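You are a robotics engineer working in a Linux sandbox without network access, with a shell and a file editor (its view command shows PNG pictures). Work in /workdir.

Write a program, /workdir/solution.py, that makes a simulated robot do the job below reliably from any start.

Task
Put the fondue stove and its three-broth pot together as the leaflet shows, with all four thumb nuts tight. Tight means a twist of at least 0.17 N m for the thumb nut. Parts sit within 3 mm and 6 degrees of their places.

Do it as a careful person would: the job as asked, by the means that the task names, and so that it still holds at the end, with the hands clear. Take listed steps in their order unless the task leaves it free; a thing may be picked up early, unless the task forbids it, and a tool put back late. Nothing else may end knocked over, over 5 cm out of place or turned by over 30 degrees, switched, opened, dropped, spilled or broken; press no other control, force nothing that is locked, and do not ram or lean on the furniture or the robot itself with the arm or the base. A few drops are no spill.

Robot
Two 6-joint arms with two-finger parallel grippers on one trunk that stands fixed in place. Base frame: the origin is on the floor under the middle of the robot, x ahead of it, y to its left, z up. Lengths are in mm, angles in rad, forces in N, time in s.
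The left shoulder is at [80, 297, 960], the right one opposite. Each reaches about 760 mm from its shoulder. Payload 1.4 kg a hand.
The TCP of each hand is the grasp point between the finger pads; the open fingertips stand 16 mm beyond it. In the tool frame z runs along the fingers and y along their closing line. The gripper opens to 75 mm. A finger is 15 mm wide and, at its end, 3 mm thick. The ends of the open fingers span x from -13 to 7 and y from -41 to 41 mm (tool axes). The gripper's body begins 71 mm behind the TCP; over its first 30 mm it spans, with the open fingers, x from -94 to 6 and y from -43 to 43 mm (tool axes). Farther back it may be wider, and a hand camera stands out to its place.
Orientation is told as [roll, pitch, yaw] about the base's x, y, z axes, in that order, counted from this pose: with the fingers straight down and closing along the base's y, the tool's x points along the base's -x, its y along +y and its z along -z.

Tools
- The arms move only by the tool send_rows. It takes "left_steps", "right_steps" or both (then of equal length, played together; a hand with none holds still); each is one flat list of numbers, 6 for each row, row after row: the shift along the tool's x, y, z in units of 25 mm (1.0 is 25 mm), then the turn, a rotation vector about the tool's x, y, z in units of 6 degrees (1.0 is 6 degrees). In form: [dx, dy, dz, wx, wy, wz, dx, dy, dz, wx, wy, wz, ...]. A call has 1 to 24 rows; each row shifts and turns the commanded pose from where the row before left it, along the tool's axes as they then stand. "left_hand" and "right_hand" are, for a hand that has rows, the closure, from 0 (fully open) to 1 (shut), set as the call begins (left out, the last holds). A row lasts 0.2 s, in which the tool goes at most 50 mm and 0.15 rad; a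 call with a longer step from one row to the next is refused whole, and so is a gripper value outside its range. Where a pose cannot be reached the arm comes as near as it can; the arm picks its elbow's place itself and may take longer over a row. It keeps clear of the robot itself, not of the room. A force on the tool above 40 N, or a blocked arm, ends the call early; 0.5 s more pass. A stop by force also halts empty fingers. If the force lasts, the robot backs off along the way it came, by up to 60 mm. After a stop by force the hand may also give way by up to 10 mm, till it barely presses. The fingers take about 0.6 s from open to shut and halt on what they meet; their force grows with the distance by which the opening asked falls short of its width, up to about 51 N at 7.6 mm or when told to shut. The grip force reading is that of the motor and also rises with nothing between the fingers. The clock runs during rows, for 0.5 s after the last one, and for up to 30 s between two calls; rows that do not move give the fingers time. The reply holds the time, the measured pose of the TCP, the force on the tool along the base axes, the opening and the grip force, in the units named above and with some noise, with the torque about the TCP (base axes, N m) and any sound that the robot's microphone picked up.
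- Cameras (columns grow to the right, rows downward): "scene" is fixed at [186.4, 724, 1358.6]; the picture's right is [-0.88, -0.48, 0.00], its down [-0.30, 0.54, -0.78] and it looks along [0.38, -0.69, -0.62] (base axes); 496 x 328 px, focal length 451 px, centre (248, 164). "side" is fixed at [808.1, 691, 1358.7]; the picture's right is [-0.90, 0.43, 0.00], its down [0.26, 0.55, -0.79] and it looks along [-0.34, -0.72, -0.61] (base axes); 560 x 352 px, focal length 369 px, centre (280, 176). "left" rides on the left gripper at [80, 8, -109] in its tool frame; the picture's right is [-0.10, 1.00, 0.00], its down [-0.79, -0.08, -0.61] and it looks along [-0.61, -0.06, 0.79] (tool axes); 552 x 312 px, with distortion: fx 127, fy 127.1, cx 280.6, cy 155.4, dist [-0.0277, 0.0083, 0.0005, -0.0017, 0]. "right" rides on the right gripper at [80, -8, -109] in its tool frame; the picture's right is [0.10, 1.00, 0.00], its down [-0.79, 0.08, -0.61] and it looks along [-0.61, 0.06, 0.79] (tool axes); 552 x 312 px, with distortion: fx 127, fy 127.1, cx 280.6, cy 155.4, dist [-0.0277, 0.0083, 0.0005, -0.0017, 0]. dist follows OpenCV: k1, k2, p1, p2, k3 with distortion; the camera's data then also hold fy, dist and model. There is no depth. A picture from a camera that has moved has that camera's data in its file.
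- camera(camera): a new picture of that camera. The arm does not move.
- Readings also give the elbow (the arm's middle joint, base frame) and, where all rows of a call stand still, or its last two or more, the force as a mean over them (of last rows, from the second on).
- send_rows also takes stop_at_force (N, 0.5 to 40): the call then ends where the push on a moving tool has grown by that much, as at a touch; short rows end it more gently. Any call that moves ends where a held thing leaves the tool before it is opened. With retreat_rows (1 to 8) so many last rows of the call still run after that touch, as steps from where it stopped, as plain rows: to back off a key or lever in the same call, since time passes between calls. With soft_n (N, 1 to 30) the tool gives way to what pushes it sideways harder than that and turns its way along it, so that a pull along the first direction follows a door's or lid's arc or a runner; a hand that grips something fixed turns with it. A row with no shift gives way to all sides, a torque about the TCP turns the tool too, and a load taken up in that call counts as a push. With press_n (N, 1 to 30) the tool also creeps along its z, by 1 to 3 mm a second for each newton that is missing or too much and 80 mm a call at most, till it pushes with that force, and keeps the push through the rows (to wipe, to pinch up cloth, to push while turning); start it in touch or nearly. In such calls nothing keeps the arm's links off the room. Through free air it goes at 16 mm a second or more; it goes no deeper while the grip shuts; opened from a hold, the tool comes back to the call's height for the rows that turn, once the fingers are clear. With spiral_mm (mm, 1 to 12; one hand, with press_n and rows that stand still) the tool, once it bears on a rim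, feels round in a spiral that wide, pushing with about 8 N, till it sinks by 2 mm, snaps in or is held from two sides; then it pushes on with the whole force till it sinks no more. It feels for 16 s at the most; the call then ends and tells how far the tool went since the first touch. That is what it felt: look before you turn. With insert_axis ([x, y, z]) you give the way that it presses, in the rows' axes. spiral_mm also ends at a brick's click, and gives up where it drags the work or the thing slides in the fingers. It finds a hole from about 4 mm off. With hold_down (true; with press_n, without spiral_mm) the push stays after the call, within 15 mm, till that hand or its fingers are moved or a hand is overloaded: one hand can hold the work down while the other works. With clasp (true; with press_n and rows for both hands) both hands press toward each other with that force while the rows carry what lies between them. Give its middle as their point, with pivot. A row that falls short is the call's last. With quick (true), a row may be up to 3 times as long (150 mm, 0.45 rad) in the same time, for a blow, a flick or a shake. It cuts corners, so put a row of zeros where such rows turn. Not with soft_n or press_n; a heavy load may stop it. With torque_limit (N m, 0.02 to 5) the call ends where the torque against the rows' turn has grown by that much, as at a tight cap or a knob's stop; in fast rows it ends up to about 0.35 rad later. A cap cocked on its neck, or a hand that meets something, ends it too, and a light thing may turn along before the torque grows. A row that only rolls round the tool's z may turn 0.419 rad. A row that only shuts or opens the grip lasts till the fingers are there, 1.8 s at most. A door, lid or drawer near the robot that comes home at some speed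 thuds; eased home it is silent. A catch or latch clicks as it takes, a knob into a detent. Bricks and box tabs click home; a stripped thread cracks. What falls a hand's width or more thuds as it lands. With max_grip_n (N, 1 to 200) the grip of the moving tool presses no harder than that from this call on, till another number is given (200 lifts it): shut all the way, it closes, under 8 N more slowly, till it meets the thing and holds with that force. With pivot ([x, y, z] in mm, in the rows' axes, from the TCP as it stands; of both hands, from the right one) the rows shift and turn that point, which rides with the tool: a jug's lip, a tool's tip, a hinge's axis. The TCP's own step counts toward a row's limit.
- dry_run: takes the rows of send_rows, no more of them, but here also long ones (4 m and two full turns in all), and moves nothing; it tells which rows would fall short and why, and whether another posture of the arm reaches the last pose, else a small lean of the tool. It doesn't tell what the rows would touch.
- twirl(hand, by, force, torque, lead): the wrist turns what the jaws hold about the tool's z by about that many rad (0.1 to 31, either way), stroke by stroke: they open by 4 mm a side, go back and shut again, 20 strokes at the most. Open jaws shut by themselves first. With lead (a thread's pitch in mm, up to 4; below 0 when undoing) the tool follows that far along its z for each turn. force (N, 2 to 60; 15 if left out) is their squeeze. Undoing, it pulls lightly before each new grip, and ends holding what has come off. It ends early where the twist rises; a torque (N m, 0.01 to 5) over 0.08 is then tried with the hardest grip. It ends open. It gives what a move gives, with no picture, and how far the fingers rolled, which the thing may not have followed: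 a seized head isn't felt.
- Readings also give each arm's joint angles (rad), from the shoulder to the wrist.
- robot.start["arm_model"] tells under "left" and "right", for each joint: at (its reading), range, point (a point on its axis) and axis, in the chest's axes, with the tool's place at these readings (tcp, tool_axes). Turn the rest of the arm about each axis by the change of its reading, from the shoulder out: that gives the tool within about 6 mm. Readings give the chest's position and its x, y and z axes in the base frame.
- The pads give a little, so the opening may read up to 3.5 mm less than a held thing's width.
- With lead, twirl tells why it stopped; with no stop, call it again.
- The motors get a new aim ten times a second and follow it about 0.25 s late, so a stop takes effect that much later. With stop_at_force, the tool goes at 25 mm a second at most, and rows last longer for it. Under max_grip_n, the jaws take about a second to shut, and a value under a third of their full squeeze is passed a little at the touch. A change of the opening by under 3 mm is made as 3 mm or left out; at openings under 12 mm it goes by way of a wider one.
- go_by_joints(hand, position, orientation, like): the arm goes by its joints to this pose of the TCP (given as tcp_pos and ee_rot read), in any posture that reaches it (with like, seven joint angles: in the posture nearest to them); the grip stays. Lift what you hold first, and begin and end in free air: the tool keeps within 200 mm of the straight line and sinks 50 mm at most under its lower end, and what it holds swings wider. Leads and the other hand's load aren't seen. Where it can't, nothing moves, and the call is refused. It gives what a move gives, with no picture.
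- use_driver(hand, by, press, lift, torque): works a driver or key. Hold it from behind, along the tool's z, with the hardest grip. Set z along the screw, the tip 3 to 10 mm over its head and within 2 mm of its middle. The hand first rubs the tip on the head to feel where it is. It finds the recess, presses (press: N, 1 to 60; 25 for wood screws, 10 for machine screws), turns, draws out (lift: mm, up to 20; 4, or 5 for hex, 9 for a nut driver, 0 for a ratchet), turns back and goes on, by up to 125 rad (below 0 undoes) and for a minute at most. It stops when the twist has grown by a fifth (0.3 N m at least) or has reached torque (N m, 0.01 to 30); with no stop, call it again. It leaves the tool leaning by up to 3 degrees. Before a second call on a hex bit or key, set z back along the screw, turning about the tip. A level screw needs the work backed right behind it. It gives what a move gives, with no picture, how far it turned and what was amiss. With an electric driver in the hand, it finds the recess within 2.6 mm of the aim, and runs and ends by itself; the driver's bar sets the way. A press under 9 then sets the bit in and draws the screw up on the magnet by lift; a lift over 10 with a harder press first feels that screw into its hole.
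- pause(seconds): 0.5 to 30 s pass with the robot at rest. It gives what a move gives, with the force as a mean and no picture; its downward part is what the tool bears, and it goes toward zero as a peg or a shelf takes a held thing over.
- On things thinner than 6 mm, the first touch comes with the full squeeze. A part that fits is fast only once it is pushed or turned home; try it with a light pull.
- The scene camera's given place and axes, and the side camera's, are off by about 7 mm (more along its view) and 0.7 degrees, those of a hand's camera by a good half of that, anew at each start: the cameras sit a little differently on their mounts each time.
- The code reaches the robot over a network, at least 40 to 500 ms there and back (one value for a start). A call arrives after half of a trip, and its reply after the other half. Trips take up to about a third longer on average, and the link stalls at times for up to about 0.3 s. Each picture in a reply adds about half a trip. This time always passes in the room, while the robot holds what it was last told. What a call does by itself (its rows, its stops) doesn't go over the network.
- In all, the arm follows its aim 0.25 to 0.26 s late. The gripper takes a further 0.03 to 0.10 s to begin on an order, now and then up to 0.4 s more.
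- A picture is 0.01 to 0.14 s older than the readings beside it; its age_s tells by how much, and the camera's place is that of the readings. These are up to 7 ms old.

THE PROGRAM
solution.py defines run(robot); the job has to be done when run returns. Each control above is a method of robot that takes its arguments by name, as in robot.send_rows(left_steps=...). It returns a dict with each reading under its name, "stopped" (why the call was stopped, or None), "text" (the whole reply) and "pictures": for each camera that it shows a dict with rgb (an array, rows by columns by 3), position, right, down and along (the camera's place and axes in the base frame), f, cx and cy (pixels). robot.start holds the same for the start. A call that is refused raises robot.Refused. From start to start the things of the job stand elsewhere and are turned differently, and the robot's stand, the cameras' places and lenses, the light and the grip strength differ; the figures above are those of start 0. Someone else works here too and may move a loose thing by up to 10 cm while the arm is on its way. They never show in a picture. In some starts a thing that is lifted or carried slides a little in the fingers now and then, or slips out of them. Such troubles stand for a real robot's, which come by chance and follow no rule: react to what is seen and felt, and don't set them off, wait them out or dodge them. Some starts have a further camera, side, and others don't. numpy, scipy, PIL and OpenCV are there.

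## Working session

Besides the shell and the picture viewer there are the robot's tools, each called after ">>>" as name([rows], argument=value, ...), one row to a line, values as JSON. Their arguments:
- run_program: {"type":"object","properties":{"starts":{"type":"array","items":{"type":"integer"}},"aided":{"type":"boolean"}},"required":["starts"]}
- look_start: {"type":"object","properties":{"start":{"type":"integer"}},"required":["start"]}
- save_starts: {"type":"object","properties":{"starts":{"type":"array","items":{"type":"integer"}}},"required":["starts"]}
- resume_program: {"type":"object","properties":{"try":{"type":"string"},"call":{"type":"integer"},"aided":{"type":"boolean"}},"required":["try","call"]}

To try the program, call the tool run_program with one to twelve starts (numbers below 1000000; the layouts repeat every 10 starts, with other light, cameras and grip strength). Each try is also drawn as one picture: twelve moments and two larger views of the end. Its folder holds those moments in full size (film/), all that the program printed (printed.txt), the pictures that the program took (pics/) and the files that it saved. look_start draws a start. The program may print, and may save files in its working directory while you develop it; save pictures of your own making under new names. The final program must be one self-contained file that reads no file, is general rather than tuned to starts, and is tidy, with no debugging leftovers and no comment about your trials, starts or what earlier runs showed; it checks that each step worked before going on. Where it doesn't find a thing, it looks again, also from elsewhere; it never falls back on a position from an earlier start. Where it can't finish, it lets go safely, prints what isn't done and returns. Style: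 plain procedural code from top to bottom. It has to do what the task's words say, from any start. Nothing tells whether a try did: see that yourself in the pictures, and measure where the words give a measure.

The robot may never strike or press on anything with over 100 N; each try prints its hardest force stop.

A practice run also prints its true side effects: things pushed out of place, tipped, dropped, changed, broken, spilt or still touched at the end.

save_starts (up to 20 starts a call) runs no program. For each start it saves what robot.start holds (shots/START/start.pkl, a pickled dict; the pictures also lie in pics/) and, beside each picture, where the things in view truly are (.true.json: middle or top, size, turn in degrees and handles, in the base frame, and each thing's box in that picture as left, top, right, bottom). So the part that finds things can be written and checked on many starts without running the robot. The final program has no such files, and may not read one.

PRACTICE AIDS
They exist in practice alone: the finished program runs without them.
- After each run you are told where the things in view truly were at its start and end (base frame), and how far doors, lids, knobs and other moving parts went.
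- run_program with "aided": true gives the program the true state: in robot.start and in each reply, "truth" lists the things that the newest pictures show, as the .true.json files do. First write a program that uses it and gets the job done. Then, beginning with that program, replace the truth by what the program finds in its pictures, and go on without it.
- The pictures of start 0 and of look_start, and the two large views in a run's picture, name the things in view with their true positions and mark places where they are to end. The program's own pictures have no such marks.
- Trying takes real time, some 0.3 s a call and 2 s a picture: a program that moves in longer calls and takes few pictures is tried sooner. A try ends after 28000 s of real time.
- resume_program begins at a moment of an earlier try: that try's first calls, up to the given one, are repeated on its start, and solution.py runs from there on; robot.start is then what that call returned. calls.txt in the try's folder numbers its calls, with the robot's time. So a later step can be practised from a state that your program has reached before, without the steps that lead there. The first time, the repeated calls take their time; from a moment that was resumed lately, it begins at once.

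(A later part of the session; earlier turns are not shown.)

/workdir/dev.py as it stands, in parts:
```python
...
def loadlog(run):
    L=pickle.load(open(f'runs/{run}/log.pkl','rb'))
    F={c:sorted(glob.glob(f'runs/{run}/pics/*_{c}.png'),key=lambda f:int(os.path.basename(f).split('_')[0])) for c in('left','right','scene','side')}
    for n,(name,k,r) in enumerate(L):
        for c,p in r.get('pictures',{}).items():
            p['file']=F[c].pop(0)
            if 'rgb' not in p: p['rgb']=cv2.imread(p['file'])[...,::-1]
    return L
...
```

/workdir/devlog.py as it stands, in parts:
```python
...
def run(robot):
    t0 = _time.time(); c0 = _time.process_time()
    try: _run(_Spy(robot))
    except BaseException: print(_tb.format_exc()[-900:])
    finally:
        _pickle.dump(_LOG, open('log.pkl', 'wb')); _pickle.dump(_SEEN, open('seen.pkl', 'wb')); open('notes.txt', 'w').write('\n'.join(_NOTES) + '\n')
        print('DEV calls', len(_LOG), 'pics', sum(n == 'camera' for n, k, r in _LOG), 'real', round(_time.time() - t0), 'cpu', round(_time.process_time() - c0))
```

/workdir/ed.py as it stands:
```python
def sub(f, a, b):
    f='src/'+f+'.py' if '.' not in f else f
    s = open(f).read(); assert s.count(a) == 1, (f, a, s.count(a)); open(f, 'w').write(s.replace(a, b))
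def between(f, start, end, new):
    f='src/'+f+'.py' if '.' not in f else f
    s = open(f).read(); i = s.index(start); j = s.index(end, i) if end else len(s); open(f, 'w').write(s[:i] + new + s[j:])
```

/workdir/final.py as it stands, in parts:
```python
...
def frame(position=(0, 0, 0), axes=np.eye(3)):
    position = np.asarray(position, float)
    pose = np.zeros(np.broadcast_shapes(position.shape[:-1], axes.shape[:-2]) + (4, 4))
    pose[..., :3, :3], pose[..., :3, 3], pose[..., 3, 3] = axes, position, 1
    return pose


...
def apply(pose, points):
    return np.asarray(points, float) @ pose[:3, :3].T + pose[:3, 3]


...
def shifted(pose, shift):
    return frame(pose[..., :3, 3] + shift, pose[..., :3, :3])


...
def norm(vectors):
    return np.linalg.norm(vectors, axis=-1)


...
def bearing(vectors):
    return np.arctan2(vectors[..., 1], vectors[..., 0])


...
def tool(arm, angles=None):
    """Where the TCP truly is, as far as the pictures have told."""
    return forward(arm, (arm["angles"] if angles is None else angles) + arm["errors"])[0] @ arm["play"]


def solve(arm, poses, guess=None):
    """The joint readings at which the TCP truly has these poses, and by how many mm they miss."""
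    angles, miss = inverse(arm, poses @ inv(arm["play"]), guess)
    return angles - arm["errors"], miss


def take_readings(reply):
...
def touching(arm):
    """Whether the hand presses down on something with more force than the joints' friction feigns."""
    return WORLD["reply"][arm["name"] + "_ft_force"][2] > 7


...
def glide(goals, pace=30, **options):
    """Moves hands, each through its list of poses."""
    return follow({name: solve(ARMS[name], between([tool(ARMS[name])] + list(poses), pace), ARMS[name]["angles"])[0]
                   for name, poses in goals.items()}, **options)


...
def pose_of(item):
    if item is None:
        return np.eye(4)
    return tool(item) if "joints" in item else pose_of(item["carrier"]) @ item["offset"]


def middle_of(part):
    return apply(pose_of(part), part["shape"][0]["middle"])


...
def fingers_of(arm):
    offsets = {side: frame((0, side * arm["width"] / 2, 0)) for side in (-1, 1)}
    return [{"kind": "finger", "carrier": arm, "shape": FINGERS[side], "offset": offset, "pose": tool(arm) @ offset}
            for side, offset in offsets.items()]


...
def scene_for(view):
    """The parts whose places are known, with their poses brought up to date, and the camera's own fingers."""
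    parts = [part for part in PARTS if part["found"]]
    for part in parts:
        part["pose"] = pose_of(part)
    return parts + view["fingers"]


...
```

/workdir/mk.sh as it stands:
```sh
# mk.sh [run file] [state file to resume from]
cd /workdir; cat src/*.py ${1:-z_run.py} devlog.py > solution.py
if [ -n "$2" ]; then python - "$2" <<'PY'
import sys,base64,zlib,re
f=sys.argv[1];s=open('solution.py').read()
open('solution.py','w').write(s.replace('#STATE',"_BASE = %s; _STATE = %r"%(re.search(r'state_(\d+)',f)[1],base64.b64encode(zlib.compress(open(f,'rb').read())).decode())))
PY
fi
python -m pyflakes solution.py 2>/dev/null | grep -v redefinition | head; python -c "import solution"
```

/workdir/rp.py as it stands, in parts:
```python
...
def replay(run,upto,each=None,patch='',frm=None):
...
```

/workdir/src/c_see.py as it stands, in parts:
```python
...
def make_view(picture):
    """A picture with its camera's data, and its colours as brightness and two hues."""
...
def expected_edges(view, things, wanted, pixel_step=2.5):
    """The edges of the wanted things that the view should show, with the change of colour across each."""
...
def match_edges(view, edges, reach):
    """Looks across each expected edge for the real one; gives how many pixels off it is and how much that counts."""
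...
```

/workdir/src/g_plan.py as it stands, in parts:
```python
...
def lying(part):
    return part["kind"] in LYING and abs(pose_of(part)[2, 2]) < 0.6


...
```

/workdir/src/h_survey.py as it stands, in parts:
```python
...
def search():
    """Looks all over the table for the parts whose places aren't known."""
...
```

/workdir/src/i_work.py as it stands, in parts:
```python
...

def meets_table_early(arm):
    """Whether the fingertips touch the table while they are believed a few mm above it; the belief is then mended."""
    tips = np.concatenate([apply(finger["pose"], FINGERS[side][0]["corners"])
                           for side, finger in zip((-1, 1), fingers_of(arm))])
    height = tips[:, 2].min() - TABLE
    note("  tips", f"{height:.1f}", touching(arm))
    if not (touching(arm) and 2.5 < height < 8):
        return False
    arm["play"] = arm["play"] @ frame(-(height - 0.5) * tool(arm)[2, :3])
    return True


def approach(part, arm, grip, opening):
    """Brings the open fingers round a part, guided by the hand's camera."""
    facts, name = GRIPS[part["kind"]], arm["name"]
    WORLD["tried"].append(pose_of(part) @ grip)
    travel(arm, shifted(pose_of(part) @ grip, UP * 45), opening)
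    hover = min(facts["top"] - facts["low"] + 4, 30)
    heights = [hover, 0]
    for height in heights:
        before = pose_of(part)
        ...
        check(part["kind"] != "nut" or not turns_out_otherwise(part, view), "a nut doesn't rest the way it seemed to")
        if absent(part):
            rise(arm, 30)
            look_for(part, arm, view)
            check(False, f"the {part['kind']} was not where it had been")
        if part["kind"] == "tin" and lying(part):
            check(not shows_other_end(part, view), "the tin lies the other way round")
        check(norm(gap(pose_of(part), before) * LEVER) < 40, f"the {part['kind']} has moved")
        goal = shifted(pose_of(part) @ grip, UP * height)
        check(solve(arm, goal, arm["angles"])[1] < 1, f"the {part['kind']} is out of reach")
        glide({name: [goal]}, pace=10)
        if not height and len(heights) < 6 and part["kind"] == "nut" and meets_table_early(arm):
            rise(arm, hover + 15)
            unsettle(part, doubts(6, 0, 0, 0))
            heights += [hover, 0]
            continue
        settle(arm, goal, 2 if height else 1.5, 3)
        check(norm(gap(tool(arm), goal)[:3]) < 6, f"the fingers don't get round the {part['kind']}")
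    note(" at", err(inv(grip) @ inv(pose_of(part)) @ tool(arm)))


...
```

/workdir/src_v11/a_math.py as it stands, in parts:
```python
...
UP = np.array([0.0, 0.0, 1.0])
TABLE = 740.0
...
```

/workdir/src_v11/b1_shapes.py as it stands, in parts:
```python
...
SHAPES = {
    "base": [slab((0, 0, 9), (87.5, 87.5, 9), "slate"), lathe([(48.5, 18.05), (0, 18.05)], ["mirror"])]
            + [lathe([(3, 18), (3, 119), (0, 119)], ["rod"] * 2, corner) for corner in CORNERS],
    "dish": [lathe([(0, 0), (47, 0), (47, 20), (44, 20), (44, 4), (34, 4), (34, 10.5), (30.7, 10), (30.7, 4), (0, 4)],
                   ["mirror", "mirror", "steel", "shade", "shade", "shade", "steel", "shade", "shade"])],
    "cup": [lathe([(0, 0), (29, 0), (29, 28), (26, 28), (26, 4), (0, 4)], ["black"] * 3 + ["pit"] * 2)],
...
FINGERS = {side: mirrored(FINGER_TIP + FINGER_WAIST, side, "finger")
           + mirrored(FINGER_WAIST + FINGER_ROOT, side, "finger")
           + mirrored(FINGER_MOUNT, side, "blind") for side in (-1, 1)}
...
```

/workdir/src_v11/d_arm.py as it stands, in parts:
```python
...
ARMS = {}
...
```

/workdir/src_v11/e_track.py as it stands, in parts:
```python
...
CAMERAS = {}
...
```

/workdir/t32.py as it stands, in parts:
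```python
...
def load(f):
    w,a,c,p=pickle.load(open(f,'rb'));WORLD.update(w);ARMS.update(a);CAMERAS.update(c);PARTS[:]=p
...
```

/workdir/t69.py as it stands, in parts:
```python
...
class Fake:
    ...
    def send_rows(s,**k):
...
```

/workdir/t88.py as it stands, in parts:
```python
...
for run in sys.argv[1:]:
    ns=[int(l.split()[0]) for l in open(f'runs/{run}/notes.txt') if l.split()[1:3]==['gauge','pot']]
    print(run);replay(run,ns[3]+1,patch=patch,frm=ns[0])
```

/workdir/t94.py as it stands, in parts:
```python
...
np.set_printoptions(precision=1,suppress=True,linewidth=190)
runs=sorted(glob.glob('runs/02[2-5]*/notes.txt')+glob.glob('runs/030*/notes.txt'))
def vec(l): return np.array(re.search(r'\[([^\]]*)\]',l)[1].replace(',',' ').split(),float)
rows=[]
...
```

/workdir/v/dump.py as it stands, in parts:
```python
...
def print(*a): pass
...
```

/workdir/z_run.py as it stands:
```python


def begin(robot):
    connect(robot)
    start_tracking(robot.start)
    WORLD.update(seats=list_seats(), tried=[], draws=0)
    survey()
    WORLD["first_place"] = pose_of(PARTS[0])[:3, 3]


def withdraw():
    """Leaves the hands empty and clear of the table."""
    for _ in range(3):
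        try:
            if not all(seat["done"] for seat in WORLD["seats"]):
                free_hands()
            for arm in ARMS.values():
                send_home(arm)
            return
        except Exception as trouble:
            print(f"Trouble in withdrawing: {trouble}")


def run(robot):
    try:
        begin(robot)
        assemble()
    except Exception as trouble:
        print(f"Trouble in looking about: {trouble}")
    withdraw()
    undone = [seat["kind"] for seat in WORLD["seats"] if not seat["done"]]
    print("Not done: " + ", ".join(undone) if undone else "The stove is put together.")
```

```bash
cd /workdir; cat dev.py | head -30; cat > t97.py <<'E'
exec(open('dev.py').read())
import re
def vec(l): return np.array(re.search(r'\[([^\]]*)\]',l)[1].replace(',',' ').split(),float)
out=[]
for f in sorted(glob.glob('runs/025*/notes.txt')+glob.glob('runs/030*/notes.txt'))[int(sys.argv[1])::2]:
    run=f[5:-10];L=pickle.load(open(f[:-9]+'log.pkl','rb'));S=pickle.load(open(f[:-9]+'seen.pkl','rb'))
    F={c:sorted(glob.glob(f'runs/{run}/pics/*_{c}.png'),key=lambda f:int(os.path.basename(f).split('_')[0])) for c in('left','right','scene','side')}
    for name,k,r in L:
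        for c,p in r.get('pictures',{}).items(): p['file']=F[c].pop(0)
    def swell(n):
        n=max(k for k in S if k<=n);p=dict(next(iter(L[n][2]['pictures'].values())));p['rgb']=cv2.imread(p['file'])[...,::-1]
        v=make_view(p);v['pose']=S[n]['pose']
        T=[dict(kind=k,pose=P,shape=SHAPES[k] if k!='finger' else FINGERS[1 if y>0 else -1]) for k,P,_,_,y in S[n]['things']]
        tip=np.mean([t['pose'][:3,3] for t in T if t['kind']=='finger'],0)
        k=min((i for i,t in enumerate(T) if t['kind']=='nut'),key=lambda i:norm(T[i]['pose'][:3,3]-tip))
        e=expected_edges(v,T,[k],1);m,w=match_edges(v,e,2);o=e['outward'];nx=e['normal'][:,0]*o;ny=e['normal'][:,1]*o
        s=[np.median((m*o)[q&(w>0.1)]) if (q&(w>0.1)).sum()>2 else np.nan for q in(nx>.85,nx<-.85,ny>.85,ny<-.85)]
        return s[0]+s[1],s[2]+s[3],bearing(v['pose'][:3,2])
    cur=None
    for l in open(f):
        w=l.split()
        if len(w)<3: continue
        if w[1] in('fit','park'):
            cur=dict(run=run,n=w[0],tilt=int(w[w.index('tilt')+1]),sw={},probe=[]) if w[1:3]==['fit','nut'] else None
            if cur: out.append(cur)
        elif cur is None: continue
        elif w[1] in('hover','lifted','over','above'):
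            key=w[1]+('2' if w[1]=='hover' and 'hover' in cur['sw'] else '')
            if key not in cur['sw']: cur['sw'][key]=swell(int(w[0]))
        elif w[1] in('probe','spiral','felt'): cur['probe'].append((w[1],vec(l)[:3]))
        elif w[1] in('TROUBLE','tighten'): cur['end']=w[1];cur=None
pickle.dump(out,open(f'v/sw{sys.argv[1]}.pkl','wb'))
E
export OMP_NUM_THREADS=1 OPENBLAS_NUM_THREADS=1; time (python t97.py 0 & python t97.py 1; wait); cat > t98.py <<'E'
import pickle,numpy as np
np.set_printoptions(precision=2,suppress=True,linewidth=190)
R=[r for k in '01' for r in pickle.load(open(f'v/sw{k}.pkl','rb')) if 'above' in r['sw'] and r['probe']]
K=['hover','hover2','lifted','over','above']
W=np.array([[r['sw'][k][0] for k in K] for r in R]);H=np.array([[r['sw'][k][1] for k in K] for r in R])
print(len(R),'width mean',np.nanmean(W,0),'sd',np.nanstd(W,0),'nan',np.isnan(W).sum(0));print('height mean',np.nanmean(H,0),'sd',np.nanstd(H,0))
for i in np.argsort(-np.nanmean(W[:,1:],1))[list(range(8))+list(range(-5,0))]:
    r=R[i];u=np.array([np.cos(r['sw']['above'][2]),np.sin(r['sw']['above'][2])])
    print(r['run'],r['n'],r['tilt'],W[i],H[i],[(k,round(float(v[:2]@u),1),float(v[2])) for k,v in r['probe'][:3]],r.get('end'))
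E
python t98.py
```

```text
import pickle,glob,json,sys,time,os
SRC=sorted(glob.glob('/workdir/src/*.py'))
for f in SRC: exec(compile(open(f).read(),f,'exec'))
np.set_printoptions(precision=2,suppress=True,linewidth=170)
def yaw_of(pose): return np.arctan2(pose[1, 0] - pose[0, 1], pose[0, 0] + pose[1, 1])
NAMES={'steel drip dish':'dish','black burner cup':'cup','blue fuel tin':'tin','brass flame cover':'cover','snuffer lid':'snuffer','wooden leg':'leg','black support ring':'ring','red enamel pot':'pot','three-way divider':'divider','splash guard':'guard','thumb nut':'nut'}
BASES=[(551,-50),(601,0),(651,0),(651,-100),(601,-100),(601,-150),(501,-50),(601,-50),(601,-50),(501,-100)]
def truth(i):
    T=[('base',upright(*BASES[i%10],TABLE))]
    for f in sorted(glob.glob(f'shots/{i%10}/pics/*.true.json')+glob.glob(f'shots/{i%10+10}/pics/*.true.json')):
        for t in json.load(open(f))['things']:
            k=NAMES[t['name']];P=upright(*t['centre'][:2],TABLE,t['yaw']*DEG)
            if k=='divider': P=P@upright(0,-16.5,0,np.pi/2)
            if not any(kk==k and norm(PP[:3,3]-P[:3,3])<5 for kk,PP in T): T.append((k,P))
    return T
def draw(view,things=None,s=2,flip=True):
    im=cv2.resize(np.clip(view['rgb'],0,255).astype(np.uint8)[...,::-1],None,fx=s,fy=s,interpolation=cv2.INTER_CUBIC)
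    if things:
        e=expected_edges(view,things,range(len(things)))
        for p in e['pixel']: cv2.circle(im,tuple(int(round(x*16)) for x in (p+.5)*s-.5),10 if s<4 else 16,(0,255,0),-1,cv2.LINE_AA,4)
    return im[::-1,::-1].copy() if flip and view['focal'][0]<200 else im
def grid(ims,cols,out='v/m.png'):
    h=max(i.shape[0] for i in ims);w=max(i.shape[1] for i in ims);rows=-(-len(ims)//cols)
    M=np.zeros((h*rows,w*cols,3),np.uint8)
    for k,i in enumerate(ims): M[k//cols*h:k//cols*h+i.shape[0],k%cols*w:k%cols*w+i.shape[1]]=i
    cv2.imwrite(out,M)
def loadlog(run):
    L=pickle.load(open(f'runs/{run}/log.pkl','rb'))
    F={c:sorted(glob.glob(f'runs/{run}/pics/*_{c}.png'),key=lambda f:int(os.path.basename(f).split('_')[0])) for c in('left','right','scene','side')}
    for n,(name,k,r) in enumerate(L):
92 width mean [-0.2  -0.21 -0.42 -0.3  -0.22] sd [0.36 0.55 0.64 0.71 0.65] nan [ 4  5 33 45 39]
height mean [-0.07 -0.05 -0.53 -0.34 -0.36] sd [0.42 0.5  0.75 0.53 0.54]
025_start125 1015 45 [0.28 1.47 0.83 1.77 1.24] [ 0.48  1.17 -1.51 -1.06 -0.99] [('probe', 2.0, -2.6)] TROUBLE
025_start117 805 50 [1.51 1.14  nan 0.93 1.79] [ 1.09  0.43 -0.91 -0.05 -0.14] [('probe', 4.0, -0.2), ('felt', 7.1, -5.3), ('spiral', 5.8, -4.7)] tighten
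030_start112 481 65 [ nan 0.62  nan  nan  nan] [  nan   nan -0.69 -0.65 -0.78] [('probe', 1.9, 0.4), ('felt', -5.0, -7.1), ('spiral', 7.9, -5.3)] TROUBLE
030_start83 612 70 [nan nan nan nan 0.6] [  nan   nan -0.22 -0.04 -0.56] [('probe', 1.6, -0.5), ('felt', -1.0, -4.2), ('spiral', 1.2, -4.2)] tighten
030_start101 1104 45 [-0.01  0.1  -0.43  0.34  1.39] [ 0.11  0.13 -1.31 -0.67 -0.73] [('probe', 1.3, -4.7)] tighten
025_start127 510 50 [-0.23  0.51  0.16  0.34  0.39] [-0.1  -2.2  -1.73 -0.49 -0.41] [('probe', 1.1, -4.5)] tighten
025_start127 997 35 [0.17 0.35  nan  nan  nan] [0.26 0.57 0.48 0.89 1.08] [('probe', 2.4, -4.7)] tighten
025_start119 973 40 [ 0.58  0.46  0.24 -0.01  0.69] [0.78 0.62 0.66 0.45 0.47] [('probe', 2.0, -3.8)] tighten
025_start125 1093 50 [-0.57 -0.92 -1.18 -1.17   nan] [-0.02  0.27 -0.92 -0.18 -0.85] [('probe', 0.8, -5.3)] tighten
025_start116 441 45 [-0.25 -0.26 -1.4  -1.35 -1.44] [-0.14 -0.25 -0.25 -0.44 -0.41] [('probe', 1.3, -4.3)] tighten
030_start109 402 45 [-0.46 -0.56 -2.35   nan   nan] [-0.55 -0.4  -2.62 -0.71 -0.41] [('probe', 1.7, -0.5), ('felt', 1.6, -3.6), ('spiral', 0.9, -3.3)] tighten
030_start77 497 50 [-0.46 -1.65   nan   nan   nan] [-0.48 -1.23 -1.83 -1.   -1.12] [('probe', 2.1, -1.8), ('felt', 1.2, -4.1), ('spiral', 0.1, -4.5)] tighten
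030_start112 786 70 [0.31  nan  nan  nan  nan] [ 0.1    nan -0.31 -0.32 -0.25] [('probe', 1.1, -4.0)] tighten
real	0m17.641s
user	0m26.860s
sys	0m2.116s
/workdir/t98.py:7: RuntimeWarning: Mean of empty slice
  for i in np.argsort(-np.nanmean(W[:,1:],1))[list(range(8))+list(range(-5,0))]:
```

```bash
cd /workdir; cat > e2.py <<'E'
exec(open('ed.py').read())
between('i_work','def meets_table_early(','def approach(','''def find_lower(arm, drop):
    """Takes in that a hand is so much lower than it was believed to be."""
    arm["play"] = arm["play"] @ frame(-drop * tool(arm)[2, :3])


def judge_distance(nut, arm, view):
    """From a hand that is lower than believed a nut seems too far off, but shows too wide. Mends both beliefs."""
    things = scene_for(view)
    edges = expected_edges(view, things, [k for k, thing in enumerate(things) if thing is nut], 1)
    misses, weights = match_edges(view, edges, 2)
    flanks = [(side * edges["outward"] * edges["normal"][:, 0] > 0.85) & (weights > 0.1) for side in (-1, 1)]
    excess = sum(np.median((misses * edges["outward"])[flank]) if flank.sum() > 2 else -np.inf for flank in flanks)
    note("  wide", f"{excess:.2f}")
    if excess > 0.7:
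        step = (view["pose"][:3, 3] - middle_of(nut)) * min(excess, 1.8) / np.ptp(edges["pixel"][:, 0])
        nut["offset"] = shifted(nut["offset"], step * [1, 1, 0])
        find_lower(arm, step[2])


def meets_table_early(arm):
    """Whether the fingertips touch the table while they are believed a few mm above it. Mends that belief."""
    tips = [apply(finger["pose"], finger["shape"][0]["corners"]) for finger in fingers_of(arm)]
    height = np.concatenate(tips)[:, 2].min() - TABLE
    note("  tips", f"{height:.1f}", touching(arm))
    early = touching(arm) and 3.4 < height < 8
    find_lower(arm, early * (height - 1))
    return early


''')
sub('i_work','''        goal = shifted(pose_of(part) @ grip, UP * height)
        check(solve(arm, goal, arm["angles"])[1] < 1, f"the {part['kind']} is out of reach")
        glide({name: [goal]}, pace=10)
        if not height and len(heights) < 6 and part["kind"] == "nut" and meets_table_early(arm):
''','''        flat_nut = part["kind"] == "nut" and not lying(part) and middle_of(part)[2] < TABLE + 9
        if flat_nut and not height:
            judge_distance(part, arm, view)
        goal = shifted(pose_of(part) @ grip, UP * height)
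        check(solve(arm, goal, arm["angles"])[1] < 1, f"the {part['kind']} is out of reach")
        glide({name: [goal]}, pace=10)
        if flat_nut and not height and len(heights) < 4 and meets_table_early(arm):
''')
E
python e2.py; bash mk.sh; cat > t96.py <<'E'
exec(open('rp.py').read())
new=open('src/i_work.py').read();new=new[new.index('def find_lower'):new.index('def approach')]
for run,n0 in(('025_start125',1015),('025_start117',805)):
  ns=[int(l.split()[0]) for l in open(f'runs/{run}/notes.txt') if l.split()[1:3]==['hover','nut'] and int(l.split()[0])>n0]
  for on in (0,1):
    patch=new+'''
_regain=regain
def regain(part,view,*a,**k):
    _regain(part,view,*a,**k)
    if on and R.n==ns[1]: judge_distance(part,ARMS['right'] if view['camera'] is CAMERAS['right'] else ARMS['left'],view)
def note(*a):
    if R.n>=ns[1] and a[0].strip() in('wide','at','shut','lifted','above','probe'): print(R.n,*a)
def settle(arm,goal,slack,tries=4):
    while R.L[R.n+1][0]=='send_rows' and R.n>=ns[1] and arm['name']+'_hand' not in R.L[R.n+1][1] and slack!=1.6: take_readings(R.send_rows())
    if R.n<ns[1]: _settle(arm,goal,slack,tries)
'''
    patch='_settle=settle\n'+patch+'''
def sink(arm,*a):
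    while R.L[R.n+1][0]=='send_rows': take_readings(R.send_rows())
_check=check
def check(ok,t):
    if not ok and R.n>=ns[1]: print('   would stop:',t)
    else: _check(ok,t)
'''
    print(run,on);replay(run,ns[1]+27,patch=patch,frm=n0+1)
E
python t96.py 2>&1 | cut -c1-150
```

```text
025_start125 0
1021  at [-3.5 -0.1 -3.9 -0.1 -0.1  0.1]
1023  shut nut 0.59/30 [ 2.2  0.6  3.7  0.2  0.2 -0. ]
1025  lifted nut 0.86/32 [1.2 0.7 3.7 0.2 0.4 0. ] 23.6 [2.0, 1.1, -2.6]
1030   above nut 0.91/23 [ 0.8 -1.1 10.5 -0.   0.2 -0.4]
1042  probe nut 0.81/27 [ 2.1  0.7 -2.6  0.5  1.5 -0.3]
<function run at 0x7f9f39eba200> 1
Traceback (most recent call last):
  File "/workdir/t96.py", line 25, in <module>
    print(run,on);replay(run,ns[1]+27,patch=patch,frm=n0+1)
                  ~~~~~~^^^^^^^^^^^^^^^^^^^^^^^^^^^^^^^^^^^
  File "<string>", line 23, in replay
FileNotFoundError: [Errno 2] No such file or directory: 'runs/<function run at 0x7f9f39eba200>/solution.py'
```

```bash
cd /workdir; ls; cat t96.py; wc -l src/*.py z_run.py
```

```text
calib.py
dev.py
dev_shapes0.py
devba.py
devlog.py
e1.py
e2.py
e3.py
e4.py
e5.py
e6.py
ed.py
eq.py
exp_lib.py
final.py
final_v11.py
head.txt
kin.py
leaf.py
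mk.sh
mont.py
nt.sh
pics
pv.py
rp.py
runs
shots
show.py
solution.py
src
src_v1
src_v10
src_v11
src_v2
src_v3
src_v4
src_v5
src_v6
src_v7
src_v8
src_v9
st.py
start0
strip.py
t1.py
t10.py
t11.py
t12.py
t13.py
t14.py
t15.py
t16.py
t17.py
t18.py
t19.py
t2.py
t20.py
t21.py
t22.py
t23.py
t24.py
t25.py
t26.py
t27.py
t28.py
t29.py
t3.py
t30.py
t31.py
t32.py
t33.py
t34.py
t35.py
t36.py
t37.py
t38.py
t39.py
t4.py
t40.py
t41.py
t42.py
t43.py
t44.py
t45.py
t46.py
t47.py
t48.py
t49.py
t5.py
t50.py
t51.py
t52.py
t53.py
t54.py
t55.py
t56.py
t57.py
t58.py
t59.py
t6.py
t60.py
t61.py
t62.py
t63.py
t64.py
t65.py
t66.py
t67.py
t68.py
t69.py
t7.py
t70.py
t71.py
t72.py
t73.py
t74.py
t75.py
t76.py
t77.py
t78.py
t79.py
t8.py
t80.py
t81.py
t82.py
t83.py
t84.py
t85.py
t86.py
t87.py
t88.py
t9.py
t90.py
t91.py
t92.py
t93.py
t94.py
t95.py
t96.py
t97.py
t98.py
txt.py
up.py
v
wd.py
x1.py
x2.py
x3.py
x4.py
x5.py
x6.py
x7.py
x8.py
z_run.py
exec(open('rp.py').read())
new=open('src/i_work.py').read();new=new[new.index('def find_lower'):new.index('def approach')]
for run,n0 in(('025_start125',1015),('025_start117',805)):
  ns=[int(l.split()[0]) for l in open(f'runs/{run}/notes.txt') if l.split()[1:3]==['hover','nut'] and int(l.split()[0])>n0]
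  for on in (0,1):
    patch=new+'''
_regain=regain
def regain(part,view,*a,**k):
    _regain(part,view,*a,**k)
    if on and R.n==ns[1]: judge_distance(part,ARMS['right'] if view['camera'] is CAMERAS['right'] else ARMS['left'],view)
def note(*a):
    if R.n>=ns[1] and a[0].strip() in('wide','at','shut','lifted','above','probe'): print(R.n,*a)
def settle(arm,goal,slack,tries=4):
    while R.L[R.n+1][0]=='send_rows' and R.n>=ns[1] and arm['name']+'_hand' not in R.L[R.n+1][1] and slack!=1.6: take_readings(R.send_rows())
    if R.n<ns[1]: _settle(arm,goal,slack,tries)
'''
    patch='_settle=settle\n'+patch+'''
def sink(arm,*a):
    while R.L[R.n+1][0]=='send_rows': take_readings(R.send_rows())
_check=check
def check(ok,t):
    if not ok and R.n>=ns[1]: print('   would stop:',t)
    else: _check(ok,t)
'''
    print(run,on);replay(run,ns[1]+27,patch=patch,frm=n0+1)
   105 src/a_math.py
    46 src/b0_solids.py
    46 src/b1_shapes.py
    58 src/b2_kinds.py
   209 src/c_see.py
   236 src/d_arm.py
   206 src/e_track.py
   227 src/f_find.py
   559 src/g_plan.py
   189 src/h_survey.py
   607 src/i_work.py
    32 z_run.py
  2520 total
```

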